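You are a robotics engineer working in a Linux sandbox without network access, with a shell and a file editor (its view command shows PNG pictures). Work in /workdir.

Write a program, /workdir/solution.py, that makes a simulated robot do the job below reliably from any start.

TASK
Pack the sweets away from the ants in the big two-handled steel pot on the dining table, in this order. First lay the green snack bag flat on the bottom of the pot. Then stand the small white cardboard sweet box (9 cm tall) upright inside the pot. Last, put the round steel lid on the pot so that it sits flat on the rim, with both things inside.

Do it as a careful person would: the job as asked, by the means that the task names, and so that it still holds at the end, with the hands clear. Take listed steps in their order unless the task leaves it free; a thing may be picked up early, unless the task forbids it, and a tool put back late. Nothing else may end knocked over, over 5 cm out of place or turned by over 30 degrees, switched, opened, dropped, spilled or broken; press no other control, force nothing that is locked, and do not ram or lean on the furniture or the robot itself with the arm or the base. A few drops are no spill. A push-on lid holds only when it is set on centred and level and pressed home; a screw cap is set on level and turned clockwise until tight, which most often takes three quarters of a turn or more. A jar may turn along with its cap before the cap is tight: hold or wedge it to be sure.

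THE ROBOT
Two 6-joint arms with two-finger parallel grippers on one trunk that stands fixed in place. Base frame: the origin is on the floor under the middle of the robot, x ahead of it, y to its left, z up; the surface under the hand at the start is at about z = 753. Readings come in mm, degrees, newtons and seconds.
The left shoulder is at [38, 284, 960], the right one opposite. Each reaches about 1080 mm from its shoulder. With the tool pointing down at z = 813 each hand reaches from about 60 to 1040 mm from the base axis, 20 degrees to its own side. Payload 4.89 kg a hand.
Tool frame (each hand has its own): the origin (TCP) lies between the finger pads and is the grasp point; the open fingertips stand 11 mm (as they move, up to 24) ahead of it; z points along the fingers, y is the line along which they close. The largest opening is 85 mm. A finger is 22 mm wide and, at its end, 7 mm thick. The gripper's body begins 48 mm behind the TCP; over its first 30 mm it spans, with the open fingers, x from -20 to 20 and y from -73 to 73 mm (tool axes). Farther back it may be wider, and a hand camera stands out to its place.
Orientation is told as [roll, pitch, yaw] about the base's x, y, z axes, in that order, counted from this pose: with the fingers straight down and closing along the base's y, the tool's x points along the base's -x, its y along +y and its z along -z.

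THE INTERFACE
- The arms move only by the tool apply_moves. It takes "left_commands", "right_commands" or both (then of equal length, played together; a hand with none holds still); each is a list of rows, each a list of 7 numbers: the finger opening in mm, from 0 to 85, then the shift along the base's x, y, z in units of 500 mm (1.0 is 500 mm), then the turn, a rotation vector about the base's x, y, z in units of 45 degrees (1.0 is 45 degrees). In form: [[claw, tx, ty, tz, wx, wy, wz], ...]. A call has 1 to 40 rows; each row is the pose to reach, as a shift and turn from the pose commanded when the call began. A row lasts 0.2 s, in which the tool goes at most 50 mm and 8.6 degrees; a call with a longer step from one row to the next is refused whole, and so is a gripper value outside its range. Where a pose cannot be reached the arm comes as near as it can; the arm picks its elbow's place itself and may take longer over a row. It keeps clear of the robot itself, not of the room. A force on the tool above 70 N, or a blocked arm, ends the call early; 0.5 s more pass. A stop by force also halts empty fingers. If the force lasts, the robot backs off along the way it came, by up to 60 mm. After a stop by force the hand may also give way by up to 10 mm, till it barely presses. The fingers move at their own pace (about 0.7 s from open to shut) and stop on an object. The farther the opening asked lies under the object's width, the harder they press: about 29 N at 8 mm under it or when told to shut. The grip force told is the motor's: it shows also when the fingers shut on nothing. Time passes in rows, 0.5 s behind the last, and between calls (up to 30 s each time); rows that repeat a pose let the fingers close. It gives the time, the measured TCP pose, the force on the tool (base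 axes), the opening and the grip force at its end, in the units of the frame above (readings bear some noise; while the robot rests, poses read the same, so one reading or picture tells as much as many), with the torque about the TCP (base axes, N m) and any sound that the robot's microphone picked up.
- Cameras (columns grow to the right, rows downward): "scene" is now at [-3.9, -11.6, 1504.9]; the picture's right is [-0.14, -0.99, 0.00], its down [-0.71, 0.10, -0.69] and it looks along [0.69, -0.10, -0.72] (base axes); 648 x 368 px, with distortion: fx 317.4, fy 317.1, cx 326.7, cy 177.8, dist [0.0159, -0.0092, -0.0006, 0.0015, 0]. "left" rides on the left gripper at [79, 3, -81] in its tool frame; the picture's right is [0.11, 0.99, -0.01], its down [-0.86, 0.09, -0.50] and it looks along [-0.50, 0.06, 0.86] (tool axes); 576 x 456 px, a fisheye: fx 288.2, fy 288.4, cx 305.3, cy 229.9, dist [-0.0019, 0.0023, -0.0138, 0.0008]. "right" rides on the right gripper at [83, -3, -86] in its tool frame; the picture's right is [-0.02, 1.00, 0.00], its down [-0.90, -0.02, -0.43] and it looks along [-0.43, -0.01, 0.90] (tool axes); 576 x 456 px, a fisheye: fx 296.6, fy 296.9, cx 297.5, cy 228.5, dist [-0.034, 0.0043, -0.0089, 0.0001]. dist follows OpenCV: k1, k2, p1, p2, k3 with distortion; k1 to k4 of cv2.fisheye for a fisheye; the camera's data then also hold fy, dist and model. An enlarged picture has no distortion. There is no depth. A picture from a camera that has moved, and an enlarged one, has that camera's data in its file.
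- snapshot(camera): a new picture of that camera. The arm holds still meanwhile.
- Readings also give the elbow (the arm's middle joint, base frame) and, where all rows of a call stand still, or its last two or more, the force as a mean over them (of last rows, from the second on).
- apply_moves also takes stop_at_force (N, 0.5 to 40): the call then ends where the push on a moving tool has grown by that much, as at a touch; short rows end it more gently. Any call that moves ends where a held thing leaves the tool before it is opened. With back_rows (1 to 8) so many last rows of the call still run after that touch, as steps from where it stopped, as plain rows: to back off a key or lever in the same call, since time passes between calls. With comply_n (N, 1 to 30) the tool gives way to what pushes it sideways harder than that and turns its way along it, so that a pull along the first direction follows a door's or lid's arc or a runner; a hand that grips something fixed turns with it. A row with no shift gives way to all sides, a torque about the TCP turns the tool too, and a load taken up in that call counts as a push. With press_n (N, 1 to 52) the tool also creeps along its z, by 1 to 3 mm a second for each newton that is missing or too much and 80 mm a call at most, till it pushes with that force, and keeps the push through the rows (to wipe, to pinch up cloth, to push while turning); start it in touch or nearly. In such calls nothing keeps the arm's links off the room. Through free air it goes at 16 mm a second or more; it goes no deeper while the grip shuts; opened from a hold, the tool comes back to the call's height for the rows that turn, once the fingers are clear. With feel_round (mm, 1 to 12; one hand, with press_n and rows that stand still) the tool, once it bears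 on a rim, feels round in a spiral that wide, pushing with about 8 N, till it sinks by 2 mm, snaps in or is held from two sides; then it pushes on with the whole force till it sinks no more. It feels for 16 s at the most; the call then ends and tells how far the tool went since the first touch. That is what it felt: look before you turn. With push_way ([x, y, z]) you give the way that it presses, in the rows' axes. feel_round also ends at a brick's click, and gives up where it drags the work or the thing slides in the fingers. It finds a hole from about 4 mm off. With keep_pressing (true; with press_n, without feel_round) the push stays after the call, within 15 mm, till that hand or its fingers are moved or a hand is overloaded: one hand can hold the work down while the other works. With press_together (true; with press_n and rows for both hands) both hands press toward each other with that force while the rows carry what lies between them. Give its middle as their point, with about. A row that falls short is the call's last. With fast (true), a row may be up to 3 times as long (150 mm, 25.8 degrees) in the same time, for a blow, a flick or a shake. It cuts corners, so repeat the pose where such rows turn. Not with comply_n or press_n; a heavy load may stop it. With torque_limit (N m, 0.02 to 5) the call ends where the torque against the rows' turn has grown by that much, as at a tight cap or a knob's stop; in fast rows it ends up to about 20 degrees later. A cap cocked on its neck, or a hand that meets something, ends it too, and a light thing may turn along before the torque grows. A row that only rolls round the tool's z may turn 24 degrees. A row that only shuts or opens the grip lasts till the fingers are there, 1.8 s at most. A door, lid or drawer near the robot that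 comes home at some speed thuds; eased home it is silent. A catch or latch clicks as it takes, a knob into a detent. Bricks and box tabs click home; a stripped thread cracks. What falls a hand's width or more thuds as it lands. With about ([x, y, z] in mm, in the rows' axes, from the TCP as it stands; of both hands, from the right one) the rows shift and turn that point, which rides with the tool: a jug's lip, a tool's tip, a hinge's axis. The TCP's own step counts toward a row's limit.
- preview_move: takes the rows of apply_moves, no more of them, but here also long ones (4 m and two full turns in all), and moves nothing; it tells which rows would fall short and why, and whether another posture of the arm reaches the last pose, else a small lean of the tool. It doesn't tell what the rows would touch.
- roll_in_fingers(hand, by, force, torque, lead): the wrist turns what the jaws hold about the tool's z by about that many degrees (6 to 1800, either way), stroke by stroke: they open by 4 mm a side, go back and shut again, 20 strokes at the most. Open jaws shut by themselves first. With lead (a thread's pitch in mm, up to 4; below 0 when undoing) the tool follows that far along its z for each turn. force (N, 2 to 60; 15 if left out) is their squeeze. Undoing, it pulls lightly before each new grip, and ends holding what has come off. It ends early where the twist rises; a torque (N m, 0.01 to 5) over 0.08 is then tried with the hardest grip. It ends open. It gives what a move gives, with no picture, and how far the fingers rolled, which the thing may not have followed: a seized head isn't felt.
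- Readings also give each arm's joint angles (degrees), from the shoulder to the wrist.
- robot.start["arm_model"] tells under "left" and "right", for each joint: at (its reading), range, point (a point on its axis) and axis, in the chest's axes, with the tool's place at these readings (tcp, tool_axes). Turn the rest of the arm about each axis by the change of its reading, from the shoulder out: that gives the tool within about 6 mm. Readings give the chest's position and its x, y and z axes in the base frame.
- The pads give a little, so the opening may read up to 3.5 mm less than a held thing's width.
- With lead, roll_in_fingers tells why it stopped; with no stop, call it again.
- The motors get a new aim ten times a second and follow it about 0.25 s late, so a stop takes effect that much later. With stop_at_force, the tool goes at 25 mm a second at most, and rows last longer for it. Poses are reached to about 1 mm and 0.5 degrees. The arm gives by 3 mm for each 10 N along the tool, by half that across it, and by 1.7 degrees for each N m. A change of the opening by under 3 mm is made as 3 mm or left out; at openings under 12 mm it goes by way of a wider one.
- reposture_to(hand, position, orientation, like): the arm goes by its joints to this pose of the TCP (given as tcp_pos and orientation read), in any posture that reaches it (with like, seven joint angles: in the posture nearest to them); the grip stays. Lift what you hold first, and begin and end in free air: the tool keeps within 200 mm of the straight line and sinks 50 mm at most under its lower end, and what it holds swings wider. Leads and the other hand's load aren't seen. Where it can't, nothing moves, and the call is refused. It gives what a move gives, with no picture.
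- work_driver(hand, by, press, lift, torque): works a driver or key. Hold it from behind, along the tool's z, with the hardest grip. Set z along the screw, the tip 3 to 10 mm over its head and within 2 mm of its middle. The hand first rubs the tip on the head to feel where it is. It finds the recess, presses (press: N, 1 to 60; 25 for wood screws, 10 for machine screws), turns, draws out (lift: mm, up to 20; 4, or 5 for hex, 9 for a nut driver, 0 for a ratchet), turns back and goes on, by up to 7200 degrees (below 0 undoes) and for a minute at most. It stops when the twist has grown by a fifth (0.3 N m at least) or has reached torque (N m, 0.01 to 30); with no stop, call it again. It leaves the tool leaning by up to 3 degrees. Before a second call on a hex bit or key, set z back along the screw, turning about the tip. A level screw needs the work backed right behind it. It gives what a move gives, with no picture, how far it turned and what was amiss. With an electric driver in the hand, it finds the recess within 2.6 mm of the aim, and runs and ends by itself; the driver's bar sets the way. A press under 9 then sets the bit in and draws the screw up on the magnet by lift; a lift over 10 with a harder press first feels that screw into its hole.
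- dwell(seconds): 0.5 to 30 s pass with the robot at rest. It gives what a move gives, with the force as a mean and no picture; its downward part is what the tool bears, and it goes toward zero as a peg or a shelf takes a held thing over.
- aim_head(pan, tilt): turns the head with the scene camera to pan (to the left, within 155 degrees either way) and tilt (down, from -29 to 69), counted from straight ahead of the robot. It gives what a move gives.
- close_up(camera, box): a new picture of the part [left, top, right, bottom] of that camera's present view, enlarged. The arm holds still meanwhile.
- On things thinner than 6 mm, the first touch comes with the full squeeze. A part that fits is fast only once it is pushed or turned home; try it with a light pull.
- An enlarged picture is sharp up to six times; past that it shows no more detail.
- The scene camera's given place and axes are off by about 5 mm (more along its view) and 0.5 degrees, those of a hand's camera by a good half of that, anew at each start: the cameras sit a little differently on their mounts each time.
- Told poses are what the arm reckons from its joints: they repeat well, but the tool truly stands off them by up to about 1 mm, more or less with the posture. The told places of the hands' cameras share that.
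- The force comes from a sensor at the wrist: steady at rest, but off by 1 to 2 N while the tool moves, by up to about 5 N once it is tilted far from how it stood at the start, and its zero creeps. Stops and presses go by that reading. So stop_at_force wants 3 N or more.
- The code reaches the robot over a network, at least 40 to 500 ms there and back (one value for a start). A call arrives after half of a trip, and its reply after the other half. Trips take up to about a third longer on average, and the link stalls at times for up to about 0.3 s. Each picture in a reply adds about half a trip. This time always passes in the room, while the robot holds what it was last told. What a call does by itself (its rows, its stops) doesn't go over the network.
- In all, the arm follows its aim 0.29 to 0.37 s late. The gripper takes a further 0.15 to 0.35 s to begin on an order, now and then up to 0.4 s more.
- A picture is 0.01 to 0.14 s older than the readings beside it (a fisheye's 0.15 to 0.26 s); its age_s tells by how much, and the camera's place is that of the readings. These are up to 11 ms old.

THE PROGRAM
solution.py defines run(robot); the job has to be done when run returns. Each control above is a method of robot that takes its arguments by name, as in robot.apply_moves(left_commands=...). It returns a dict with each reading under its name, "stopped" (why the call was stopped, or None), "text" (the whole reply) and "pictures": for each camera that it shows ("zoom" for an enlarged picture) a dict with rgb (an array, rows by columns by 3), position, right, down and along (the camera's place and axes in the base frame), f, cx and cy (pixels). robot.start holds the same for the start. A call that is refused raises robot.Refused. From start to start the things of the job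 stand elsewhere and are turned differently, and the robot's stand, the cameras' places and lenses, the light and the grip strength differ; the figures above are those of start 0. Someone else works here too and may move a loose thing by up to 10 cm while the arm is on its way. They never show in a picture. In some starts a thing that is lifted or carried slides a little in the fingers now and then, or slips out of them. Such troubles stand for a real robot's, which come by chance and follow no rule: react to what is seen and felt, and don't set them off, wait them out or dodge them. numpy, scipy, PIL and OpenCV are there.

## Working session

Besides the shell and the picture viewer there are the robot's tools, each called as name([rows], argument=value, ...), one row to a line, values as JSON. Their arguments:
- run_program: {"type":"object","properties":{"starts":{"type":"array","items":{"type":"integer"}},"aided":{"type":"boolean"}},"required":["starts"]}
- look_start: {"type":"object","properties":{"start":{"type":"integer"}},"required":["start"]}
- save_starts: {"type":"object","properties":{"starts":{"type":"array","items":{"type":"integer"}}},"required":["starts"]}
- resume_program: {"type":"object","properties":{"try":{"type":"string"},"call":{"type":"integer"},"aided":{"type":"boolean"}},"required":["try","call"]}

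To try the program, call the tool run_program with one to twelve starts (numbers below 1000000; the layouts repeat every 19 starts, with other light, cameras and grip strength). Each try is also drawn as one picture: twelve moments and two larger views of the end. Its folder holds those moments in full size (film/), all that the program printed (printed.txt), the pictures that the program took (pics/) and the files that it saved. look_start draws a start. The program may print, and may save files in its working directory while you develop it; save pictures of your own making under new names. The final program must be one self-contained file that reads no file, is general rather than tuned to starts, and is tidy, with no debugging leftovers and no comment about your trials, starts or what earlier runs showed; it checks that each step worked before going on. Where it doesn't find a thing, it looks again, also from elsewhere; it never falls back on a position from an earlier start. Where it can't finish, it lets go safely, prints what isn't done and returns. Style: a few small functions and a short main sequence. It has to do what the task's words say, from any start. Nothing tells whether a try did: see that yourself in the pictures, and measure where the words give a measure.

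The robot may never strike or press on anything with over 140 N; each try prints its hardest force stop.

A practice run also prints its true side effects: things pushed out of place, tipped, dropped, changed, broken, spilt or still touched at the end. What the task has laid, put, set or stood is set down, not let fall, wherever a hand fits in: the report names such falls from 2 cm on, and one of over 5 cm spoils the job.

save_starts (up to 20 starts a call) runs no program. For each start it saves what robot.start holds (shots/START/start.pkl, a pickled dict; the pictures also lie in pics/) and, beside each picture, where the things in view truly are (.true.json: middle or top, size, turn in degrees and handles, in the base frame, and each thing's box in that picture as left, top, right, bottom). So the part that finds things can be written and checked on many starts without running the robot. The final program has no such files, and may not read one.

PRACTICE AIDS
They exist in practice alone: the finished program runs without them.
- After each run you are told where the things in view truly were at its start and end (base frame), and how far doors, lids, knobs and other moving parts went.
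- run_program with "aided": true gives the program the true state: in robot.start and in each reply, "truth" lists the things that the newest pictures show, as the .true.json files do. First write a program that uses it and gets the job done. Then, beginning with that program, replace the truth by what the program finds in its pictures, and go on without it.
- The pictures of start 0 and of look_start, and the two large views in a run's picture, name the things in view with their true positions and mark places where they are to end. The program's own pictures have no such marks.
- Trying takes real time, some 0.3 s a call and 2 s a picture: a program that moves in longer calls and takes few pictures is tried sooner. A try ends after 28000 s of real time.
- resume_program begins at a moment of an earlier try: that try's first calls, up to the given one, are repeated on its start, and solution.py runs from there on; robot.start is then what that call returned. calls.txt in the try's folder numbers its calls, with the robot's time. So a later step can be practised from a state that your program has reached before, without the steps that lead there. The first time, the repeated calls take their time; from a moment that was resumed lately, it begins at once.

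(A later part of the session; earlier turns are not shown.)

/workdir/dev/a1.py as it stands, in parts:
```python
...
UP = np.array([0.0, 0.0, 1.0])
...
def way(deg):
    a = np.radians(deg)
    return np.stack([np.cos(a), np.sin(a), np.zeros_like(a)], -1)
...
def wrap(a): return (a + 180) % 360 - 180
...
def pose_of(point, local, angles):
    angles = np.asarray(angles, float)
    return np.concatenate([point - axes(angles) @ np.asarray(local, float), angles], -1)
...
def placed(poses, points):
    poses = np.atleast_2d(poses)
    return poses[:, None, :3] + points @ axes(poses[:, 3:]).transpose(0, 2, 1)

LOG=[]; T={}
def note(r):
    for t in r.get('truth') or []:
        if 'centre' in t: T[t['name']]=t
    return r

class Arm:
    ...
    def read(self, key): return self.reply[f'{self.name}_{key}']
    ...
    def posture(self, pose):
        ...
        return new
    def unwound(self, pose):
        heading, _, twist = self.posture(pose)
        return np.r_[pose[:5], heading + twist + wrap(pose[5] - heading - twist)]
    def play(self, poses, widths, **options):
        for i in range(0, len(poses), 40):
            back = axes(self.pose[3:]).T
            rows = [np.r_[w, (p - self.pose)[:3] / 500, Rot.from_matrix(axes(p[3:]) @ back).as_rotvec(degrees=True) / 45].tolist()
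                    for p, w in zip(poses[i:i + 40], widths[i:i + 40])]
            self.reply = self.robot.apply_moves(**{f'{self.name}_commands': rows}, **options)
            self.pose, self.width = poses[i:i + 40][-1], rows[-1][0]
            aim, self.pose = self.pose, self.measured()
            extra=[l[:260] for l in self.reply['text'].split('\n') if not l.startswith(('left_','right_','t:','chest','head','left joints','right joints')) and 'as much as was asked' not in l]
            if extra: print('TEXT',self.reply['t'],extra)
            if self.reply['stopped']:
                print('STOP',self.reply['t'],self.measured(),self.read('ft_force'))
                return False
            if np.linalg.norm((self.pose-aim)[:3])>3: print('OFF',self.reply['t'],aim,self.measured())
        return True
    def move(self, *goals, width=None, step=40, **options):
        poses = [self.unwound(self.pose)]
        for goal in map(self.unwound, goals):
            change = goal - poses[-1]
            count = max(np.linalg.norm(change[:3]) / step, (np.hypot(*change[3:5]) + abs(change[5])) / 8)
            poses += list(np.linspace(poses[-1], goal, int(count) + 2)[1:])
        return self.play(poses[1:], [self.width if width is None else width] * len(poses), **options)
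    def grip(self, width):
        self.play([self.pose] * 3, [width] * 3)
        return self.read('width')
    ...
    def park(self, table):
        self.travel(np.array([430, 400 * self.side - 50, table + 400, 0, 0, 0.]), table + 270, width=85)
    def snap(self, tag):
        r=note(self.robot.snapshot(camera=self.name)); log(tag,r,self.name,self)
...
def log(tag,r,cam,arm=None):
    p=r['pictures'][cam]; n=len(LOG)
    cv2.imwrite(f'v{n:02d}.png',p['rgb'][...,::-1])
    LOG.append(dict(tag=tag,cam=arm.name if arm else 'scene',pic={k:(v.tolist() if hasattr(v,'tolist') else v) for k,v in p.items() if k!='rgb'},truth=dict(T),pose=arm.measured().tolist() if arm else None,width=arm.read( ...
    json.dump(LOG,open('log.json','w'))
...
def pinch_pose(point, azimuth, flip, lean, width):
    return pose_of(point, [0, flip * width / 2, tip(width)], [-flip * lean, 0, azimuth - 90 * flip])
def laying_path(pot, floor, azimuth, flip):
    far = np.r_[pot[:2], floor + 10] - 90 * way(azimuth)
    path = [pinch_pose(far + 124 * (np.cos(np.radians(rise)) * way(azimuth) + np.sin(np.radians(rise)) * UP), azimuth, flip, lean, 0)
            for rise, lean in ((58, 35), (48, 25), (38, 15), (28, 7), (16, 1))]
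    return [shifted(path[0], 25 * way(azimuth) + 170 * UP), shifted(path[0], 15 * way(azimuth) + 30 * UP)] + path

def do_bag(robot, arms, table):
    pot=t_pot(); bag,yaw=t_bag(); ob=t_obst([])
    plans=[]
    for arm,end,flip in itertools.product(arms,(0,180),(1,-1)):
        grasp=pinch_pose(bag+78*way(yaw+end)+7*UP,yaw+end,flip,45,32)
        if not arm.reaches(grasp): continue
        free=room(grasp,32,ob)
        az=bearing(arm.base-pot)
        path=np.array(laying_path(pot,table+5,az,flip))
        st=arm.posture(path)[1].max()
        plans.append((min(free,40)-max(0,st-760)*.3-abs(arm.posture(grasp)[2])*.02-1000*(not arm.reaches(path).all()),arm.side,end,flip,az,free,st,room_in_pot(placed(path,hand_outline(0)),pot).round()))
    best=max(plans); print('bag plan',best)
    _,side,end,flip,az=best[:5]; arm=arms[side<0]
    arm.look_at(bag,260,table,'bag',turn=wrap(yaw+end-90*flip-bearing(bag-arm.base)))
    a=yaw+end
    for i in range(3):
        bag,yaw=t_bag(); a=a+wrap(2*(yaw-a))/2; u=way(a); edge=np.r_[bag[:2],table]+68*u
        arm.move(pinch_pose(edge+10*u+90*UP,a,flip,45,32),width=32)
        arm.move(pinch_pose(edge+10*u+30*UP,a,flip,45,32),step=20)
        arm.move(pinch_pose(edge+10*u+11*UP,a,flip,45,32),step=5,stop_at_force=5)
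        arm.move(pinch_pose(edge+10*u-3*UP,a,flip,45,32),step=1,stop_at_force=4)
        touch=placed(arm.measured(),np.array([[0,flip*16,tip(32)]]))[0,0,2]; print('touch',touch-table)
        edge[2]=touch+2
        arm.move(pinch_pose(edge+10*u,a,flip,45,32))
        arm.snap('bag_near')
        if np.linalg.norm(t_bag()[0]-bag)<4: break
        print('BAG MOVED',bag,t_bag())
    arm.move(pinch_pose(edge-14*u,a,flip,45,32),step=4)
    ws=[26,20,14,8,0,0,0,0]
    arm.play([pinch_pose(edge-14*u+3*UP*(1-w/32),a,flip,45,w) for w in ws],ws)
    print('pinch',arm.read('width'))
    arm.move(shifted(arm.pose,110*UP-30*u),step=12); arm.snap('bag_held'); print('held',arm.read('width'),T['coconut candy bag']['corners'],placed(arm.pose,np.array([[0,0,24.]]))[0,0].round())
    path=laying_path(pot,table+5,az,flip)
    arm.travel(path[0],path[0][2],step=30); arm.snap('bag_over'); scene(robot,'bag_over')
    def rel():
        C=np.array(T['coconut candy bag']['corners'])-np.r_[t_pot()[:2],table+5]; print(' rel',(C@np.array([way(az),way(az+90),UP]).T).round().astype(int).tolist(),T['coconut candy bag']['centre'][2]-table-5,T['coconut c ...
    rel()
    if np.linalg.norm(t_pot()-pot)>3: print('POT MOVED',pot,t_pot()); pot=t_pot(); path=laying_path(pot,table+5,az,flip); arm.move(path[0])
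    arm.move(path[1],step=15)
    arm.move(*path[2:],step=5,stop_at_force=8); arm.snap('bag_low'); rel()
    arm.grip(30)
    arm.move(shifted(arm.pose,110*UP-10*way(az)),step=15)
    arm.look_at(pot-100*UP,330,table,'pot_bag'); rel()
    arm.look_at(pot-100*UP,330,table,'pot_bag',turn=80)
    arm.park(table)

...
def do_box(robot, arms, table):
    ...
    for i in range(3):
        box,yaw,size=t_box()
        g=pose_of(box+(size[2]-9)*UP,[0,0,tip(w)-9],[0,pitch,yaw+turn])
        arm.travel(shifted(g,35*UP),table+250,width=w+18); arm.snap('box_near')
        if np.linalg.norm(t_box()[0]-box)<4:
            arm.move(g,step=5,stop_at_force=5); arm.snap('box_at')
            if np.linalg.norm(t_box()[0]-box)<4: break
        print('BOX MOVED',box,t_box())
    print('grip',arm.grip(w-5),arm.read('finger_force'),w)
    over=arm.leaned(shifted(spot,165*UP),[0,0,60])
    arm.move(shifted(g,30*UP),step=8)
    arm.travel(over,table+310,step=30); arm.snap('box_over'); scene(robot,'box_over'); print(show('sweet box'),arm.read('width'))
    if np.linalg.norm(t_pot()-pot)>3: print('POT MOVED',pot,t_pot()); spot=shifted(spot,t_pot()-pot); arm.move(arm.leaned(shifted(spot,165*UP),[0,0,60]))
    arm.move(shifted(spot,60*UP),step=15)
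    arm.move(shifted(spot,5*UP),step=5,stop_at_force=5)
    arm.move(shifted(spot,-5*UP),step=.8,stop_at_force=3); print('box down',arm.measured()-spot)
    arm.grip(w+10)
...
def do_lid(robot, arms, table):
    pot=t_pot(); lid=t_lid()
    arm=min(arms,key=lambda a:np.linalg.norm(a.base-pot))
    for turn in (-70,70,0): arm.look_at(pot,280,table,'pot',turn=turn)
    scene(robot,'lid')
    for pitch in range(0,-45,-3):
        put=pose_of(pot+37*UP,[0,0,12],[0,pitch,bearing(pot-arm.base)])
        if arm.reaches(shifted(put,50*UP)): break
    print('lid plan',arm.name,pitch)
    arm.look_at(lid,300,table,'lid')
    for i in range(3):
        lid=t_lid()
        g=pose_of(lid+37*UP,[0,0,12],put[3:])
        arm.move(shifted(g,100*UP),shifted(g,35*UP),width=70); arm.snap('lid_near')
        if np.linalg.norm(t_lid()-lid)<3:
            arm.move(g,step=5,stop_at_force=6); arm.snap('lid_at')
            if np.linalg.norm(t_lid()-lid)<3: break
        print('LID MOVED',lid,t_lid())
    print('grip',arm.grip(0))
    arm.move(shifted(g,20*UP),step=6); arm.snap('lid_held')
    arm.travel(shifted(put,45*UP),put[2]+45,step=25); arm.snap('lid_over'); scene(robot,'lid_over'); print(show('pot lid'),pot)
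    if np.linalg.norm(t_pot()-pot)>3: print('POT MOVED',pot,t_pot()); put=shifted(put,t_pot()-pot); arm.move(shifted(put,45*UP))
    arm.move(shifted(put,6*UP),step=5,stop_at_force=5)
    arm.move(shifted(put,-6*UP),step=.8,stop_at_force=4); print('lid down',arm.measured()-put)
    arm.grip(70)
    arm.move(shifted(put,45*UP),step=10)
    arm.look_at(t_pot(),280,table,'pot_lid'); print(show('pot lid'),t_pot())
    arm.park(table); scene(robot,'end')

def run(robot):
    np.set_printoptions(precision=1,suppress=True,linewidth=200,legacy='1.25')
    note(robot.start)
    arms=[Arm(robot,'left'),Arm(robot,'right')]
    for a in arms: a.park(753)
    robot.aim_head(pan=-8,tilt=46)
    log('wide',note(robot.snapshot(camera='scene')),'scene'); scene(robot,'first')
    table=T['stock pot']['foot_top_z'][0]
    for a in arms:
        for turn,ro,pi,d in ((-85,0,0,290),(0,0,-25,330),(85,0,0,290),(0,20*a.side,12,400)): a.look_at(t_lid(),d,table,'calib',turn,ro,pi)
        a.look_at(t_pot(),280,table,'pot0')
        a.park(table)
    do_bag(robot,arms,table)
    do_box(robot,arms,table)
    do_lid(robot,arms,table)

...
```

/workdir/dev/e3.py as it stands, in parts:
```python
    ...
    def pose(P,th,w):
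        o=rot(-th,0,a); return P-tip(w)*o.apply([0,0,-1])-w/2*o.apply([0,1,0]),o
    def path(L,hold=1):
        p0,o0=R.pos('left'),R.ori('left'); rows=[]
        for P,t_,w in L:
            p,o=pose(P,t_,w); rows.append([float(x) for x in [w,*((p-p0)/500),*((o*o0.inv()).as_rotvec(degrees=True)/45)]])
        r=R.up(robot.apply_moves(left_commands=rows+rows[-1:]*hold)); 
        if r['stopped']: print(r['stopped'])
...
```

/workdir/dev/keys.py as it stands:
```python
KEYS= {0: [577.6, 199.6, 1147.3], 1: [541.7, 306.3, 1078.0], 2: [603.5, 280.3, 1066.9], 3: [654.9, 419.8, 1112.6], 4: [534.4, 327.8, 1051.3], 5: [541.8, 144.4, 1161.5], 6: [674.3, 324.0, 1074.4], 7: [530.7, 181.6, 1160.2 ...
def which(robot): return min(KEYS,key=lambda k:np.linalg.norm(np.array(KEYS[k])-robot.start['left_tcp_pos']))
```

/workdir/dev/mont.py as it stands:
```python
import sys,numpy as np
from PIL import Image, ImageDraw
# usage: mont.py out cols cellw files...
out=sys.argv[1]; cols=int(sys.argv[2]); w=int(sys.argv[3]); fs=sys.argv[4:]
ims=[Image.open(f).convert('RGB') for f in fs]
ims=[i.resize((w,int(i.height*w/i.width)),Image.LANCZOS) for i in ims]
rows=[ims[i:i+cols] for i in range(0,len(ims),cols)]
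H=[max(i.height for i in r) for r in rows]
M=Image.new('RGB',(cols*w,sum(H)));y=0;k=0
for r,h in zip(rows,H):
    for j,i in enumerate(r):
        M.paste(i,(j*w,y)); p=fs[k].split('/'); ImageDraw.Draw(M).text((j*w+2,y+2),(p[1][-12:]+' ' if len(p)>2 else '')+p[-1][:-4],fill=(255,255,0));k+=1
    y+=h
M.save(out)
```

```bash
cd /workdir; for s in 0 5 6 17; do echo == $s; grep -v '^STOP' runs/009_start$s/out.txt | sed -E 's/(\.[0-9])[0-9]+/\1/g; s/\.0//g; s/  +/ /g' | cut -c1-300; done
```

```text
== 0
TEXT 48.5 ['right hand out of reach, approached as far as the arm can: row 14 (row 14: the arm would meet the other arm; short by 9 mm and 8 degrees)']
OFF 48.5 [ 514.6 235.1 1038.3 -20. 6. 47.5] [ 523.3 215.7 1029.7 -15.1 4.6 67.5]
bag plan (39.2, 1, 180, 1, 151.8, 59.2, 761, array([167., 44., 35., 28., 25., 21., 8.]))
touch 3.7
pinch 0.3
held 0.3 [[465, -176, 791], [574, -181, 782], [583, -84, 877], [480, -78, 876]] [526. -97. 872.]
 rel [[16, 46, 293], [-28, 52, 172], [-27, -58, 172], [16, -53, 301]] 237 301 0.3
 rel [[53, 25, 65], [-53, 63, 6], [-69, -45, 7], [34, -53, 61]] 28 72 0.3
 rel [[62, 23, 30], [-56, 69, 12], [-80, -38, 9], [40, -52, 34]] 17 44 85.1
box plan (11, -1, 0, 24, 90, 9.2, 65.2, array([902.3, 52.8, 850. , 0. , 24. , 228. ]))
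grip 49.3 11 50
('sweet box', [905, 57, 966], 138, 4) 49.3
box down [ 0. -0. 0.6 -0.1 -0.1 -360. ]
TEXT 150.3 ['right hand out of reach, approached as far as the arm can: row 8 (row 8: joint 3 at its end (1 is at the shoulder); short by 2 mm and 5 degrees)']
OFF 150.3 [ 828.5 -11.7 1040.5 0. -10. 27.8] [ 888.4 41.4 1009.2 1.5 21.7 -104.5]
('sweet box', [905, 57, 803], 138, 0)
TEXT 162.8 ['right hand out of reach, approached as far as the arm can: row 10 (row 10: joint 3 at its end (1 is at the shoulder); short by 3 mm and 3 degrees)']
OFF 162.8 [ 810.3 4.7 1089.3 -11.3 -4.1 98.2] [ 826. -20.7 1089.2 2.4 -4.5 14.2]
lid plan right -9
grip 31.7
('pot lid', [851, -3, 965], 72, 1) [852. -3. 903.]
lid down [-0.1 0.2 4.3 0. 0.1 0.2]
('pot lid', [852, -3, 925], 73, 0) [852. -3. 903.]
== 5
bag plan (39.1, -1, 180, 1, -159.8, 53.4, 746.4, array([167., 44., 35., 28., 25., 21., 8.]))
touch 3.8
pinch 0.4
held 0.4 [[497, -261, 781], [602, -290, 788], [621, -195, 883], [515, -173, 882]] [ 568. -196. 873.]
 rel [[2, -54, 297], [19, 54, 295], [-60, 65, 187], [-84, -42, 193]] 242 297 0.4
 rel [[29, -53, 56], [61, 41, 57], [-52, 87, 2], [-90, -15, 2]] 24 58 0.4
 rel [[31, -60, 24], [68, 36, 28], [-54, 90, 13], [-96, -11, 14]] 16 35 85.2
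box plan (15.7, -1, 0, 24, 90, 14.1, 52.4, array([891.5, -43.1, 846.3, 0. , 24. , 268. ]))
grip 47.2 16.4 48
TEXT 127.7 ['heard: thud', 'stopped in row 12 (right hand): the held thing left the tool; the commanded pose is now the measured one']
('sweet box', [554, -334, 777], -64, 90) 42.8
box down [ -0.2 -0.2 -4.5 -0.1 -0.2 -359.9]
TEXT 146.1 ['right hand out of reach, approached as far as the arm can: row 7 (row 7: joint 3 at its end (1 is at the shoulder); short by 5 mm and 7 degrees)']
OFF 146.1 [ 870.2 -115.4 1046.3 0. -8. 20.2] [ 887.1 -55. 1008.9 4. 20.9 -73.2]
('sweet box', [554, -334, 777], -64, 90)
lid plan right -6
grip 31.6
('pot lid', [889, -115, 967], 85, 0) [ 889. -115. 903.]
lid down [0.2 0.1 3.2 0.1 0.2 0.3]
('pot lid', [889, -114, 925], 85, 0) [ 889. -115. 903.]
== 6
bag plan (31.9, 1, 180, 1, 155.7, 53.4, 785.4, array([167., 44., 35., 28., 25., 21., 8.]))
touch 3.8
pinch 0.3
held 0.3 [[538, -61, 883], [533, -126, 765], [642, -126, 760], [647, -58, 876]] [591. -69. 870.]
 rel [[11, 51, 309], [-64, 78, 198], [-74, -29, 179], [7, -54, 287]] 242 309 0.3
 rel [[32, 54, 45], [-80, 26, 2], [-65, -73, 40], [53, -23, 80]] 38 82 0.3
 rel [[40, 40, 27], [-84, 27, 12], [-65, -80, 16], [64, -46, 16]] 15 38 84.8
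box plan (5.3, 1, 1, -24, 180, 5.6, 19.8, array([882.3, -27.8, 849.3, 0. , -24. , 271. ]))
grip 29.1 10.7 30
('sweet box', [883, -32, 965], 91, 6) 29.1
box down [ 0.1 0.2 0.6 -0.3 0.1 -359.9]
('sweet box', [882, -33, 801], 91, 0)
TEXT 171.7 ['left hand out of reach, approached as far as the arm can: row 7 (row 7: joint 3 at its end (1 is at the shoulder); short by 3 mm and 7 degrees)']
OFF 171.7 [ 873.6 73.8 1084.9 -13.2 -4.7 46.3] [ 860.4 48.7 1084.3 7.1 -4.9 -61.1]
lid plan left -15
grip 31.7
('pot lid', [900, 42, 968], 108, 0) [901. 41. 901.]
lid down [ 0.4 0.2 0.3 0.1 -0.1 0.1]
('pot lid', [900, 42, 923], 108, 0) [901. 41. 901.]
== 17
bag plan (39, -1, 180, 1, -155.7, 62.9, 676.5, array([167., 44., 35., 28., 25., 21., 8.]))
touch 3.4
pinch 0.4
held 0 [[423, -170, 879], [426, -220, 754], [535, -217, 756], [531, -165, 876]] [ 476. -178. 871.]
 rel [[15, -56, 294], [1, 52, 288], [-25, 35, 157], [-15, -73, 169]] 229 294 0.4
 rel [[39, -58, 51], [35, 50, 48], [-89, 48, 2], [-87, -61, 1]] 22 52 0.4
 rel [[53, -55, 19], [46, 53, 22], [-87, 47, 18], [-82, -62, 17]] 14 28 85.2
box plan (-0.1, -1, 1, -32, 180, 5.1, 4.5, array([ 833.6, -150.9, 846.5, 0. , -32. , 296. ]))
grip 27.9 19.6 28
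('sweet box', [838, -159, 962], 116, 1) 27.9
box down [ 0.2 -0.1 3.6 -0.2 0. -360.1]
('sweet box', [838, -159, 800], 116, 0)
lid plan right 0
LID MOVED [545. 57. 752.] [520. 2. 752.]
grip 31.6
('pot lid', [802, -86, 964], 96, 0) [802. -86. 902.]
lid down [ 0.1 -0.3 4.7 0. 0.1 -0.2]
('pot lid', [803, -86, 924], 96, 0) [802. -86. 902.]
```

```bash
cd /workdir && python3 - <<'E'
s=open('dev/a1.py').read()
a=s.index("    def unwound(self"); b=s.index("    def play(")
s=s[:a]+'''    def unwound(self, pose):
        heading, _, twist = self.posture(pose)
        turn = Rot.from_euler('xyz', pose[3:], degrees=True)
        yaw = 2 * np.degrees(np.arctan2(*turn.as_quat()[2:]))
        swing = (turn * Rot.from_euler('z', -yaw, degrees=True)).as_rotvec(degrees=True)
        return np.r_[pose[:3], swing[:2], heading + twist + wrap(yaw - heading - twist)]
'''+s[b:]
s=s.replace("        return self.play(poses[1:], [","""        poses = np.array(poses)
        poses[:, 3:] = (Rot.from_rotvec(poses[:, 3:] * [1, 1, 0], degrees=True) * Rot.from_rotvec(poses[:, 3:] * UP, degrees=True)).as_euler('xyz', degrees=True)
        return self.play(poses[1:], [""")
s=s.replace("[430, 400 * self.side - 50, table + 400","[420, 500 * self.side, table + 420")
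a=s.index("def laying_path"); b=s.index("def do_bag")
s=s[:a]+'''def laying_path(pot, floor, azimuth, flip):
    steps = [(5, 290, 38), (5, 145, 38), (-50, 138, 38), (-50, 119, 36), (-25, 106, 33), (-3, 88, 24), (13, 69, 14), (29, 42, 2)]
    return [pinch_pose(np.r_[pot[:2], floor + z] + r * way(azimuth), azimuth, flip, lean, 0) for r, z, lean in steps]

'''+s[b:]
s=s.replace("edge-14*u,a","edge-VAR[0]*u,a").replace("edge-14*u+3*UP*","edge-VAR[0]*u+VAR[1]*UP*")
s=s.replace("""    arm.move(*path[2:],step=5,stop_at_force=8); arm.snap('bag_low'); rel()
    arm.grip(30)
""","""    arm.move(*path[2:4],step=5,stop_at_force=8); arm.snap('bag_low'); rel()
    P=lambda r,z,l,w:pinch_pose(np.r_[pot[:2],table+5+z]+r*way(az),az,flip,l,w)
    if VAR[2]:
        arm.move(*path[4:-1],step=5,stop_at_force=8)
        arm.play([P(13,69,14,w) for w in (0,5,10,14,14)],[14]*5); arm.snap('bag_low'); rel()
        arm.move(P(27,52,8,14),P(38,40,2,14),step=4,stop_at_force=8); arm.snap('bag_low'); rel()
        arm.grip(32)
    else:
        arm.move(*path[4:],step=5,stop_at_force=8); arm.snap('bag_low'); rel()
        arm.grip(32)
""")
s=s.replace("    note(robot.start)\n","    note(robot.start)\n    global VAR; k=which(robot); VAR=((7,9,11)[k%3],(3,8)[k//3%2],k//6%2); print('VAR',VAR)\n")
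s=s.replace("g=pose_of(lid+37*UP,[0,0,12],put[3:])","g=pose_of(lid+37*UP,[0,0,9],put[3:])").replace("put=pose_of(pot+37*UP,[0,0,12]","put=pose_of(pot+37*UP,[0,0,9]")
s=s.replace("arm.grip(w-5)","arm.grip(w-(5,9)[which(robot)%2])")
s=s.replace("print('bag plan',best)","print('bag plan',best[1:4])").replace(",T['coconut candy bag']['corners'],placed(arm.pose,np.array([[0,0,24.]]))[0,0].round())",")")
s=s.replace("LOG=[]; T={}","LOG=[]; T={}\n"+open('dev/keys.py').read())
open('dev/a1.py','w').write(s)
E
cp dev/a1.py solution.py; cat > dev/o.sh <<'E'
for d in "$@"; do echo "== $d"; grep -v '^STOP\|^touch\|^lid plan' $d/out.txt | sed -E 's/(\.[0-9])[0-9]+/\1/g; s/\.0//g; s/  +/ /g; s/, /,/g' | cut -c1-260; done
E
```

```text
(no output)
```

run_program(starts=[0,1,2,3,4,5,6,7,8,9,10,11], aided=true)

```text
start 0: the program ran to its end; ended at 214 s after 107 calls; force stops 0; side effects: none; picture: runs/010_start0/film.png
truly, at the start (base frame, mm): coconut candy bag middle [526.0, -121.0, 767.0]; sweet box middle [564.0, -243.0, 798.0], turned -96.0 degrees; pot lid middle [572.0, 138.0, 774.0], turned 72.0 degrees; stock pot middle [852.0, -3.0, 828.0], turned 73.0 degrees; vitamin tub middle [742.0, -351.0, 931.0], turned 133.0 degrees; tea box middle [492.0, -390.0, 795.0], turned 57.0 degrees; milk powder tin middle [746.0, -354.0, 831.0], turned 132.0 degrees; small glass middle [483.0, -463.0, 796.0], turned 76.0 degrees; tea glass middle [793.0, -218.0, 808.0], turned 101.0 degrees
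truly, at the end (base frame, mm): coconut candy bag middle [870.0, -12.0, 772.0]; stock pot top [852.0, -3.0, 758.0], turned 73.0 degrees; pot lid middle [853.0, -2.0, 925.0], turned 72.0 degrees; stock pot middle [852.0, -3.0, 828.0], turned 73.0 degrees; small glass middle [483.0, -463.0, 796.0], turned 76.0 degrees; tea box middle [492.0, -390.0, 795.0], turned 57.0 degrees; vitamin tub middle [742.0, -351.0, 931.0], turned 133.0 degrees

start 1: the program ran to its end; ended at 244 s after 108 calls; force stops 0; side effects: none; picture: runs/010_start1/film.png
truly, at the start (base frame, mm): coconut candy bag middle [521.0, -56.0, 770.0]; sweet box middle [508.0, -229.0, 798.0], turned 106.0 degrees; pot lid middle [558.0, 191.0, 778.0], turned 83.0 degrees; stock pot middle [827.0, 100.0, 831.0], turned 105.0 degrees; vitamin tub middle [672.0, -245.0, 933.0], turned 105.0 degrees; milk powder tin middle [673.0, -250.0, 835.0], turned 105.0 degrees; tea box middle [507.0, -334.0, 796.0], turned 103.0 degrees; small glass middle [565.0, -402.0, 799.0], turned 53.0 degrees; tea glass middle [760.0, -123.0, 811.0], turned 82.0 degrees
truly, at the end (base frame, mm): pot lid middle [826.0, 100.0, 928.0], turned 84.0 degrees; stock pot middle [827.0, 100.0, 831.0], turned 105.0 degrees; tea box middle [507.0, -334.0, 796.0], turned 103.0 degrees; small glass middle [565.0, -402.0, 799.0], turned 53.0 degrees; vitamin tub middle [672.0, -245.0, 933.0], turned 105.0 degrees

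start 2: the program ran to its end; ended at 217 s after 109 calls; force stops 0; side effects: pot lid was let fall 4 cm into its place; picture: runs/010_start2/film.png
truly, at the start (base frame, mm): coconut candy bag middle [518.0, -111.0, 760.0]; sweet box middle [598.0, -200.0, 791.0], turned 27.0 degrees; pot lid middle [542.0, 142.0, 768.0], turned 111.0 degrees; stock pot middle [826.0, 51.0, 821.0], turned 108.0 degrees; vitamin tub middle [741.0, -358.0, 922.0], turned 49.0 degrees; tea box middle [497.0, -385.0, 789.0], turned 78.0 degrees; tea glass middle [726.0, -195.0, 801.0], turned 108.0 degrees; milk powder tin middle [738.0, -362.0, 824.0], turned 48.0 degrees; small glass middle [502.0, -455.0, 789.0], turned 81.0 degrees
truly, at the end (base frame, mm): coconut candy bag middle [849.0, 49.0, 768.0]; stock pot top [826.0, 51.0, 751.0], turned 108.0 degrees; sweet box middle [798.0, -20.0, 796.0], turned -22.0 degrees; pot lid middle [544.0, 140.0, 768.0], turned 110.0 degrees; stock pot middle [826.0, 51.0, 821.0], turned 108.0 degrees; small glass middle [502.0, -455.0, 789.0], turned 81.0 degrees; tea box middle [497.0, -385.0, 789.0], turned 78.0 degrees; vitamin tub middle [741.0, -358.0, 922.0], turned 49.0 degrees

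start 3: the program ran to its end; ended at 250 s after 110 calls; force stops 0; side effects: none; picture: runs/010_start3/film.png
truly, at the start (base frame, mm): coconut candy bag middle [479.0, -9.0, 770.0]; stock pot top [781.0, 158.0, 761.0], turned 99.0 degrees; sweet box middle [458.0, -116.0, 799.0], turned 163.0 degrees; pot lid middle [507.0, 264.0, 778.0], turned 95.0 degrees; stock pot middle [781.0, 158.0, 831.0], turned 99.0 degrees; vitamin tub middle [638.0, -179.0, 928.0], turned 145.0 degrees; milk powder tin middle [642.0, -182.0, 833.0], turned 144.0 degrees; tea box middle [471.0, -284.0, 796.0], turned 112.0 degrees; tea glass middle [739.0, -69.0, 811.0], turned 82.0 degrees; small glass middle [477.0, -353.0, 799.0], turned 83.0 degrees
truly, at the end (base frame, mm): pot lid middle [781.0, 158.0, 928.0], turned 97.0 degrees; stock pot middle [781.0, 158.0, 831.0], turned 99.0 degrees; small glass middle [477.0, -353.0, 799.0], turned 83.0 degrees; tea box middle [471.0, -284.0, 796.0], turned 112.0 degrees

start 4: the program ran to its end; ended at 209 s after 108 calls; force stops 0; side effects: none; picture: runs/010_start4/film.png
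truly, at the start (base frame, mm): coconut candy bag middle [577.0, -40.0, 757.0]; sweet box middle [564.0, -182.0, 785.0], turned 115.0 degrees; pot lid middle [587.0, 220.0, 765.0], turned 94.0 degrees; stock pot middle [871.0, 129.0, 818.0], turned 104.0 degrees; vitamin tub middle [722.0, -255.0, 918.0], turned 85.0 degrees; milk powder tin middle [722.0, -260.0, 820.0], turned 85.0 degrees; tea box middle [570.0, -316.0, 783.0], turned 104.0 degrees; small glass middle [578.0, -384.0, 786.0], turned 84.0 degrees; tea glass middle [873.0, -109.0, 798.0], turned 108.0 degrees
truly, at the end (base frame, mm): pot lid middle [871.0, 129.0, 915.0], turned 94.0 degrees; stock pot middle [871.0, 129.0, 818.0], turned 104.0 degrees; small glass middle [578.0, -384.0, 786.0], turned 84.0 degrees; tea box middle [570.0, -316.0, 783.0], turned 104.0 degrees

start 5: the program ran to its end; ended at 204 s after 108 calls; force stops 0; side effects: stock pot lid was dropped, not set down; pot lid was let fall 5 cm into its place; picture: runs/010_start5/film.png
truly, at the start (base frame, mm): coconut candy bag middle [566.0, -221.0, 767.0]; sweet box middle [581.0, -338.0, 796.0], turned -152.0 degrees; pot lid middle [634.0, 24.0, 775.0], turned 87.0 degrees; stock pot middle [889.0, -115.0, 828.0], turned 94.0 degrees; vitamin tub middle [747.0, -453.0, 933.0], turned 46.0 degrees; tea box middle [499.0, -487.0, 794.0], turned 76.0 degrees
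truly, at the end (base frame, mm): coconut candy bag middle [913.0, -111.0, 772.0]; stock pot top [889.0, -115.0, 758.0], turned 94.0 degrees; sweet box middle [817.0, -120.0, 801.0], turned -86.0 degrees; pot lid middle [633.0, 24.0, 775.0], turned 84.0 degrees; stock pot middle [889.0, -115.0, 828.0], turned 94.0 degrees; tea box middle [499.0, -487.0, 794.0], turned 76.0 degrees; small glass middle [494.0, -558.0, 796.0], turned 71.0 degrees; vitamin tub middle [747.0, -453.0, 933.0], turned 46.0 degrees

start 6: the program ran to its end; ended at 221 s after 110 calls; force stops 0; side effects: none; picture: runs/010_start6/film.png
truly, at the start (base frame, mm): coconut candy bag middle [592.0, -93.0, 765.0]; sweet box middle [602.0, -301.0, 796.0], turned 155.0 degrees; pot lid middle [644.0, 152.0, 773.0], turned 108.0 degrees; stock pot middle [901.0, 41.0, 826.0], turned 74.0 degrees; vitamin tub middle [725.0, -321.0, 924.0], turned 88.0 degrees; tea box middle [556.0, -370.0, 794.0], turned 94.0 degrees; milk powder tin middle [724.0, -326.0, 828.0], turned 88.0 degrees; small glass middle [562.0, -436.0, 794.0], turned 78.0 degrees
truly, at the end (base frame, mm): pot lid middle [901.0, 42.0, 923.0], turned 108.0 degrees; stock pot middle [901.0, 41.0, 826.0], turned 74.0 degrees; small glass middle [562.0, -436.0, 794.0], turned 78.0 degrees; tea box middle [556.0, -370.0, 794.0], turned 94.0 degrees; vitamin tub middle [725.0, -321.0, 924.0], turned 88.0 degrees

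start 7: the program ran to its end; ended at 212 s after 110 calls; force stops 0; side effects: none; picture: runs/010_start7/film.png
truly, at the start (base frame, mm): coconut candy bag middle [484.0, -205.0, 770.0]; sweet box middle [460.0, -343.0, 800.0], turned -74.0 degrees; pot lid middle [531.0, 46.0, 778.0], turned 79.0 degrees; stock pot middle [806.0, -58.0, 831.0], turned 98.0 degrees; vitamin tub middle [594.0, -426.0, 936.0], turned 138.0 degrees; milk powder tin middle [598.0, -429.0, 836.0], turned 138.0 degrees; tea glass middle [761.0, -313.0, 811.0], turned 125.0 degrees; tea box middle [450.0, -483.0, 798.0], turned 94.0 degrees
truly, at the end (base frame, mm): coconut candy bag middle [823.0, -71.0, 777.0]; stock pot top [806.0, -58.0, 761.0], turned 98.0 degrees; sweet box middle [746.0, -15.0, 805.0], turned 54.0 degrees; pot lid middle [807.0, -58.0, 928.0], turned 79.0 degrees; stock pot middle [806.0, -58.0, 831.0], turned 98.0 degrees; vitamin tub middle [594.0, -426.0, 936.0], turned 138.0 degrees; tea box middle [450.0, -483.0, 798.0], turned 94.0 degrees; milk powder tin middle [598.0, -429.0, 836.0], turned 138.0 degrees; small glass middle [476.0, -548.0, 799.0], turned 107.0 degrees

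start 8: the program ran to its end; ended at 243 s after 112 calls; force stops 0; side effects: none; picture: runs/010_start8/film.png
truly, at the start (base frame, mm): coconut candy bag middle [550.0, -181.0, 757.0]; sweet box middle [522.0, -331.0, 787.0], turned -94.0 degrees; pot lid middle [580.0, 76.0, 764.0], turned 78.0 degrees; stock pot middle [864.0, -37.0, 818.0], turned 110.0 degrees; vitamin tub middle [724.0, -416.0, 926.0], turned 138.0 degrees; milk powder tin middle [728.0, -419.0, 825.0], turned 138.0 degrees
truly, at the end (base frame, mm): coconut candy bag middle [886.0, -32.0, 762.0]; stock pot top [864.0, -37.0, 748.0], turned 110.0 degrees; sweet box middle [796.0, -61.0, 792.0], turned -70.0 degrees; pot lid middle [864.0, -37.0, 915.0], turned 78.0 degrees; stock pot middle [864.0, -37.0, 818.0], turned 110.0 degrees; vitamin tub middle [724.0, -416.0, 926.0], turned 138.0 degrees; tea box middle [527.0, -451.0, 784.0], turned 98.0 degrees; small glass middle [530.0, -525.0, 786.0], turned 80.0 degrees

start 9: the program ran to its end; ended at 208 s after 111 calls; force stops 0; side effects: none; picture: runs/010_start9/film.png
truly, at the start (base frame, mm): coconut candy bag middle [576.0, -86.0, 773.0]; sweet box middle [561.0, -249.0, 802.0], turned -110.0 degrees; pot lid middle [593.0, 168.0, 781.0], turned 114.0 degrees; stock pot middle [898.0, 76.0, 835.0], turned 89.0 degrees; vitamin tub middle [736.0, -306.0, 943.0], turned 53.0 degrees; tea box middle [563.0, -351.0, 800.0], turned 120.0 degrees; milk powder tin middle [733.0, -310.0, 841.0], turned 53.0 degrees; small glass middle [571.0, -430.0, 802.0], turned 82.0 degrees
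truly, at the end (base frame, mm): pot lid middle [896.0, 77.0, 931.0], turned 113.0 degrees; stock pot middle [898.0, 76.0, 835.0], turned 89.0 degrees; small glass middle [571.0, -430.0, 802.0], turned 82.0 degrees; tea box middle [563.0, -351.0, 800.0], turned 120.0 degrees; vitamin tub middle [736.0, -306.0, 943.0], turned 53.0 degrees

start 10: the program ran to its end; ended at 202 s after 110 calls; force stops 0; side effects: none; picture: runs/010_start10/film.png
truly, at the start (base frame, mm): coconut candy bag middle [573.0, -169.0, 755.0]; sweet box middle [686.0, -242.0, 783.0], turned -155.0 degrees; pot lid middle [605.0, 99.0, 763.0], turned 107.0 degrees; stock pot middle [875.0, 8.0, 816.0], turned 103.0 degrees; vitamin tub middle [817.0, -376.0, 916.0], turned 137.0 degrees; tea glass middle [796.0, -231.0, 796.0], turned 138.0 degrees; milk powder tin middle [820.0, -379.0, 819.0], turned 137.0 degrees; tea box middle [569.0, -447.0, 781.0], turned 106.0 degrees; small glass middle [595.0, -513.0, 784.0], turned 94.0 degrees
truly, at the end (base frame, mm): pot lid middle [874.0, 8.0, 913.0], turned 107.0 degrees; stock pot middle [875.0, 8.0, 816.0], turned 103.0 degrees; tea box middle [569.0, -447.0, 781.0], turned 106.0 degrees; small glass middle [595.0, -513.0, 784.0], turned 94.0 degrees

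start 11: the program ran to its end; ended at 204 s after 110 calls; force stops 0; side effects: stock pot was pushed out of place; picture: runs/010_start11/film.png
truly, at the start (base frame, mm): coconut candy bag middle [484.0, -240.0, 770.0]; sweet box middle [519.0, -443.0, 801.0], turned 101.0 degrees; pot lid middle [552.0, 6.0, 777.0], turned 90.0 degrees; stock pot middle [813.0, -151.0, 831.0], turned 94.0 degrees; vitamin tub middle [654.0, -499.0, 932.0], turned 41.0 degrees; milk powder tin middle [651.0, -503.0, 834.0], turned 40.0 degrees; tea box middle [415.0, -511.0, 798.0], turned 87.0 degrees; tea glass middle [752.0, -364.0, 811.0], turned 68.0 degrees; small glass middle [413.0, -577.0, 798.0], turned 72.0 degrees
truly, at the end (base frame, mm): coconut candy bag middle [858.0, -97.0, 774.0]; stock pot top [847.0, -109.0, 761.0], turned 98.0 degrees; sweet box middle [520.0, -444.0, 801.0], turned 102.0 degrees; pot lid middle [847.0, -108.0, 927.0], turned 87.0 degrees; stock pot middle [847.0, -109.0, 831.0], turned 98.0 degrees; vitamin tub middle [654.0, -499.0, 932.0], turned 41.0 degrees; tea box middle [415.0, -511.0, 798.0], turned 87.0 degrees; small glass middle [413.0, -577.0, 798.0], turned 72.0 degrees; milk powder tin middle [651.0, -503.0, 834.0], turned 40.0 degrees
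```

```bash
cd /workdir; sh dev/o.sh runs/010_start{0,1,2,3,4,5,6,7,8,9,10,11} | grep -v "^(\|^box plan\|^bag plan\|^grip 31\|^pinch\| down" | awk '/^ rel/{l=$0; next} /^grip/{print l} {print}' | sed 's/; the commanded pose is now the measured one//' | tr '\n' '|' | sed 's/|==/\n==/g'; echo; sed -E 's/(\.[0-9])[0-9]+/\1/g; s/\.0//g; s/  +/ /g; s/, /,/g' runs/010_start11/out.txt | sed -n '/box plan/,/lid plan/p' | cut -c1-200
```

```text
== runs/010_start0|VAR (7,3,0)|held 0.3| rel [[46,54,19],[-89,52,13],[-85,-57,21],[49,-53,15]] 14 27 85.1|grip 49.3 11 50
== runs/010_start1|VAR (9,3,0)|held 0.3| rel [[28,62,29],[-97,19,12],[-58,-83,14],[54,-32,11]] 14 33 84.9|grip 45.6 31.7 47
== runs/010_start2|VAR (11,3,0)|held 0.4| rel [[38,39,20],[-93,37,11],[-78,-71,9],[41,-42,24]] 17 47 85.2|grip 48.8 15.7 50|TEXT 188.4 ['stopped in row 4 (left hand): the held thing left the tool']
== runs/010_start3|VAR (7,8,0)|held 0.4| rel [[40,46,30],[-86,52,20],[-91,-55,20],[43,-62,21]] 16 33 85|grip 46 31 47|LID MOVED [507. 264. 756.] [502. 196. 756.]
== runs/010_start4|VAR (9,8,0)|held 0| rel [[42,57,21],[-92,52,18],[-88,-57,17],[47,-52,17]] 14 28 85.2|grip 45.6 23.4 46
== runs/010_start5|VAR (11,8,0)|held 0| rel [[27,-64,21],[44,42,14],[-74,73,22],[-100,-29,2]] 14 27 85.2|grip 46 26.1 48|TEXT 177 ['stopped in row 5 (right hand): the held thing left the tool']
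== runs/010_start6|VAR (7,3,1)|held 0.6| rel [[30,56,5],[-91,44,22],[-79,-64,20],[50,-45,24]] 14 29 85.1|grip 48.6 10.9 50
== runs/010_start7|VAR (9,3,1)|held 0.3| rel [[48,52,21],[-87,58,12],[-89,-51,23],[36,-56,31]] 16 33 85.1|grip 47.3 25.3 49
== runs/010_start8|VAR (11,3,1)|held 0.3| rel [[41,-56,17],[50,53,12],[-84,65,17],[-94,-44,17]] 14 28 85.3|grip 47.6 13.3 49|LID MOVED [580. 76. 743.] [614. 18. 743.]
== runs/010_start9|VAR (7,8,1)|held 0.4| rel [[44,51,6],[-90,47,14],[-80,-62,14],[51,-44,6]] 14 32 85.2|grip 46 24.5 47
== runs/010_start10|VAR (9,8,1)|held 0.3| rel [[58,1,34],[-25,85,11],[-97,4,11],[12,-79,31]] 17 45 85.3|grip 28.1 13.6 28
== runs/010_start11|VAR (11,8,1)|held 0.3| rel [[58,-47,22],[36,49,19],[-88,39,17],[-77,-69,5]] 13 32 84.7|grip 46.9 20.4 50|TEXT 137.7 ['stopped in row 4 (right hand): the held thing left the tool']|OFF 145.1 [ 844.6 -215.8 912. 0. -24. -64. ] [ 844.7 -216. 917.6 0.5 -24.6 -63.8]|OFF 150.7 [ 844.6 -215.8 912. 0. -24. -64. ] [ 845.2 -214.9 918.8 1.7 -24.4 -64.5]|OFF 155 [ 822.4 -143.6 1048.9 0. 0. 19.7] [ 820.6 -146.1 1039.4 -1.5 0.9 20. ]|
box plan (14.3,-1,0,-24,270,12.7,44.1,array([ 844.6,-215.8,852. ,0. ,-24. ,296. ]))
grip 46.9 20.4 50
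TEXT 137.7 ['stopped in row 4 (right hand): the held thing left the tool; the commanded pose is now the measured one']
STOP 137.7 [ 514.5 -443.6 978.8 -0.2 -24.1 11.3] [-0.3,-0.6,0.3]
('sweet box',[520,-444,801],102,0) 39.9
OFF 145.1 [ 844.6 -215.8 912. 0. -24. -64. ] [ 844.7 -216. 917.6 0.5 -24.6 -63.8]
STOP 146.2 [ 844.9 -215.8 918.6 0. -24.5 -63.7] [-2.2,-2.6,3.1]
STOP 147 [ 845.1 -215.3 920.1 -0.1 -24.3 -63.9] [-1.6,-1.6,1.9]
box down [ 0.5 0.5 68.1 -0.1 -0.3 -359.9]
OFF 150.7 [ 844.6 -215.8 912. 0. -24. -64. ] [ 845.2 -214.9 918.8 1.7 -24.4 -64.5]
OFF 155 [ 822.4 -143.6 1048.9 0. 0. 19.7] [ 820.6 -146.1 1039.4 -1.5 0.9 20. ]
('sweet box',[520,-444,801],102,0)
lid plan right 0
```

```bash
cd /workdir && python3 - <<'E'
import json,glob,numpy as np
for d in sorted(glob.glob('runs/009*')+glob.glob('runs/010*')):
    L={e['tag']:e for e in json.load(open(d+'/log.json')) if e['pose']}
    f=lambda tag,n:(round(L[tag]['pose'][2]-L[tag]['truth'][n]['centre'][2],1),L[tag]['truth'][n]['tilt'])
    print(d[5:],L['lid_at']['cam'][0],[f(t,'pot lid') for t in('lid_at','lid_held','lid_over')],L['lid_held']['width'],[f(t,'sweet box') for t in('box_at','box_over')])
E
grep -A1 TEXT runs/010_start{2,5}/out.txt | grep STOP; grep -B5 ' 177.0' runs/010_start5/calls.txt;  grep 'lid plan' runs/010_start{2,5}/out.txt
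```

```text
009_start0 r [(27.7, 0), (27.6, 0), (31.5, 1)] 31.7 [(47.0, 0), (47.8, 4)]
009_start17 r [(27.2, 0), (27.3, 0), (31.6, 0)] 31.6 [(46.5, 0), (49.5, 1)]
009_start5 r [(26.7, 0), (27.5, 0), (30.2, 0)] 31.6 [(45.1, 0), (285.9, 90)]
009_start6 l [(26.6, 0), (27.3, 0), (26.2, 0)] 31.7 [(48.7, 0), (48.4, 6)]
010_start0 r [(24.4, 0), (23.4, 0), (28.8, 0)] 31.4 [(47.1, 0), (50.2, 6)]
010_start1 l [(24.0, 0), (25.2, 1), (24.5, 0)] 31.6 [(44.9, 0), (44.4, 6)]
010_start10 l [(24.1, 0), (23.8, 0), (24.0, 0)] 31.3 [(48.9, 0), (48.6, 6)]
010_start11 r [(24.8, 0), (24.7, 1), (28.1, 0)] 31.5 [(45.8, 0), (177.8, 0)]
010_start2 l [(23.8, 0), (24.4, 1), (127.5, 0)] 31.6 [(47.1, 0), (51.2, 1)]
010_start3 l [(23.3, 0), (30.2, 1), (33.5, 0)] 31.6 [(45.7, 0), (52.1, 2)]
010_start4 l [(24.1, 0), (23.9, 0), (25.0, 0)] 31.6 [(45.3, 0), (46.3, 4)]
010_start5 r [(24.2, 0), (24.8, 0), (138.8, 0)] 31.6 [(47.0, 0), (50.6, 1)]
010_start6 l [(24.3, 0), (24.6, 0), (24.3, 0)] 31.7 [(47.1, 0), (46.5, 6)]
010_start7 r [(23.8, 0), (24.3, 0), (24.2, 0)] 31.6 [(47.1, 0), (47.6, 0)]
010_start8 r [(24.9, 0), (24.5, 0), (24.8, 0)] 31.6 [(46.2, 0), (46.9, 2)]
010_start9 l [(23.5, 0), (23.7, 0), (25.8, 0)] 31.2 [(45.4, 0), (53.0, 4)]
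runs/010_start2/out.txt-STOP 188.4 [541.7 141.9 895.5   0.3   0.2 -25.6] [0.7, 0.4, 0.2]
runs/010_start5/out.txt-STOP 177.0 [632.8  23.8 913.8   0.3  -6.3  19.8] [-0.4, -0.9, -1.1]
92 171.8 s apply_moves
93 171.9 s snapshot
94 173.9 s apply_moves
95 175.4 s apply_moves
96 175.4 s snapshot
97 177.0 s apply_moves
98 177.0 s snapshot
runs/010_start2/out.txt:lid plan left 0
runs/010_start5/out.txt:lid plan right -6
```

```bash
cd /workdir && sh dev/o.sh runs/010_start{2,10,1,0,4} | grep 'rel\|==' ; cat > dev/pick.py <<'E'
import json,sys
tag,k=sys.argv[1].split(':') if ':' in sys.argv[1] else (sys.argv[1],None)
for d in sys.argv[2:]:
    I=[i for i,e in enumerate(json.load(open(d+'/log.json'))) if e['tag']==tag]
    print(*[f'{d}/v{i:02d}.png' for i in (I if k is None else [I[int(k)]])])
E
python3 dev/mont.py dev/v.png 5 260 $(python3 dev/pick.py pot_bag:0 runs/010_start{2,10,1,0,4}) $(for t in bag bag_near bag_held bag_over:0 box_near box_at lid_near lid_over pot_lid; do python3 dev/pick.py $t runs/010_start10; done)
```

```text
== runs/010_start2
 rel [[24,46,296],[-67,56,200],[-69,-52,197],[23,-51,293]] 250 300 0.4
 rel [[-32,46,127],[-94,51,13],[-89,-59,12],[-28,-48,126]] 74 129 0
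 rel [[54,38,50],[-70,43,4],[-53,-65,8],[56,-37,45]] 25 57 0.4
 rel [[38,39,20],[-93,37,11],[-78,-71,9],[41,-42,24]] 17 47 85.2
== runs/010_start10
 rel [[12,51,308],[-44,66,185],[-49,-43,176],[15,-54,290]] 240 308 0.3
 rel [[-28,50,135],[-54,58,2],[-97,-43,6],[-61,-51,132]] 70 136 0.8
 rel [[59,2,33],[-25,85,12],[-97,3,12],[12,-79,30]] 17 44 13.5
 rel [[59,2,33],[-25,85,12],[-97,3,12],[12,-79,30]] 17 44 13.5
 rel [[58,1,34],[-25,85,11],[-97,4,11],[12,-79,31]] 17 45 85.3
== runs/010_start1
 rel [[12,52,301],[-20,61,170],[-24,-48,164],[12,-57,290]] 232 301 0.3
 rel [[-41,52,126],[-91,39,1],[-83,-69,11],[-37,-50,130]] 69 131 0.3
 rel [[34,51,55],[-86,29,1],[-65,-78,12],[53,-39,34]] 26 55 0.3
 rel [[28,62,29],[-97,19,12],[-58,-83,14],[54,-32,11]] 14 33 84.9
== runs/010_start0
 rel [[17,50,300],[-35,64,179],[-41,-45,169],[12,-57,285]] 237 300 0.3
 rel [[-37,52,128],[-84,65,4],[-97,-43,1],[-43,-57,113]] 63 128 0
 rel [[37,49,55],[-90,56,11],[-91,-53,5],[39,-58,37]] 24 55 0.3
 rel [[46,54,19],[-89,52,13],[-85,-57,21],[49,-53,15]] 14 27 85.1
== runs/010_start4
 rel [[9,55,298],[-41,46,172],[-36,-63,179],[20,-51,299]] 238 300 0
 rel [[-46,56,126],[-96,44,1],[-86,-65,7],[-34,-50,128]] 66 130 0
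 rel [[33,55,53],[-89,52,2],[-86,-57,2],[39,-52,54]] 23 55 0
 rel [[42,57,21],[-92,52,18],[-88,-57,17],[47,-52,17]] 14 28 85.2
```

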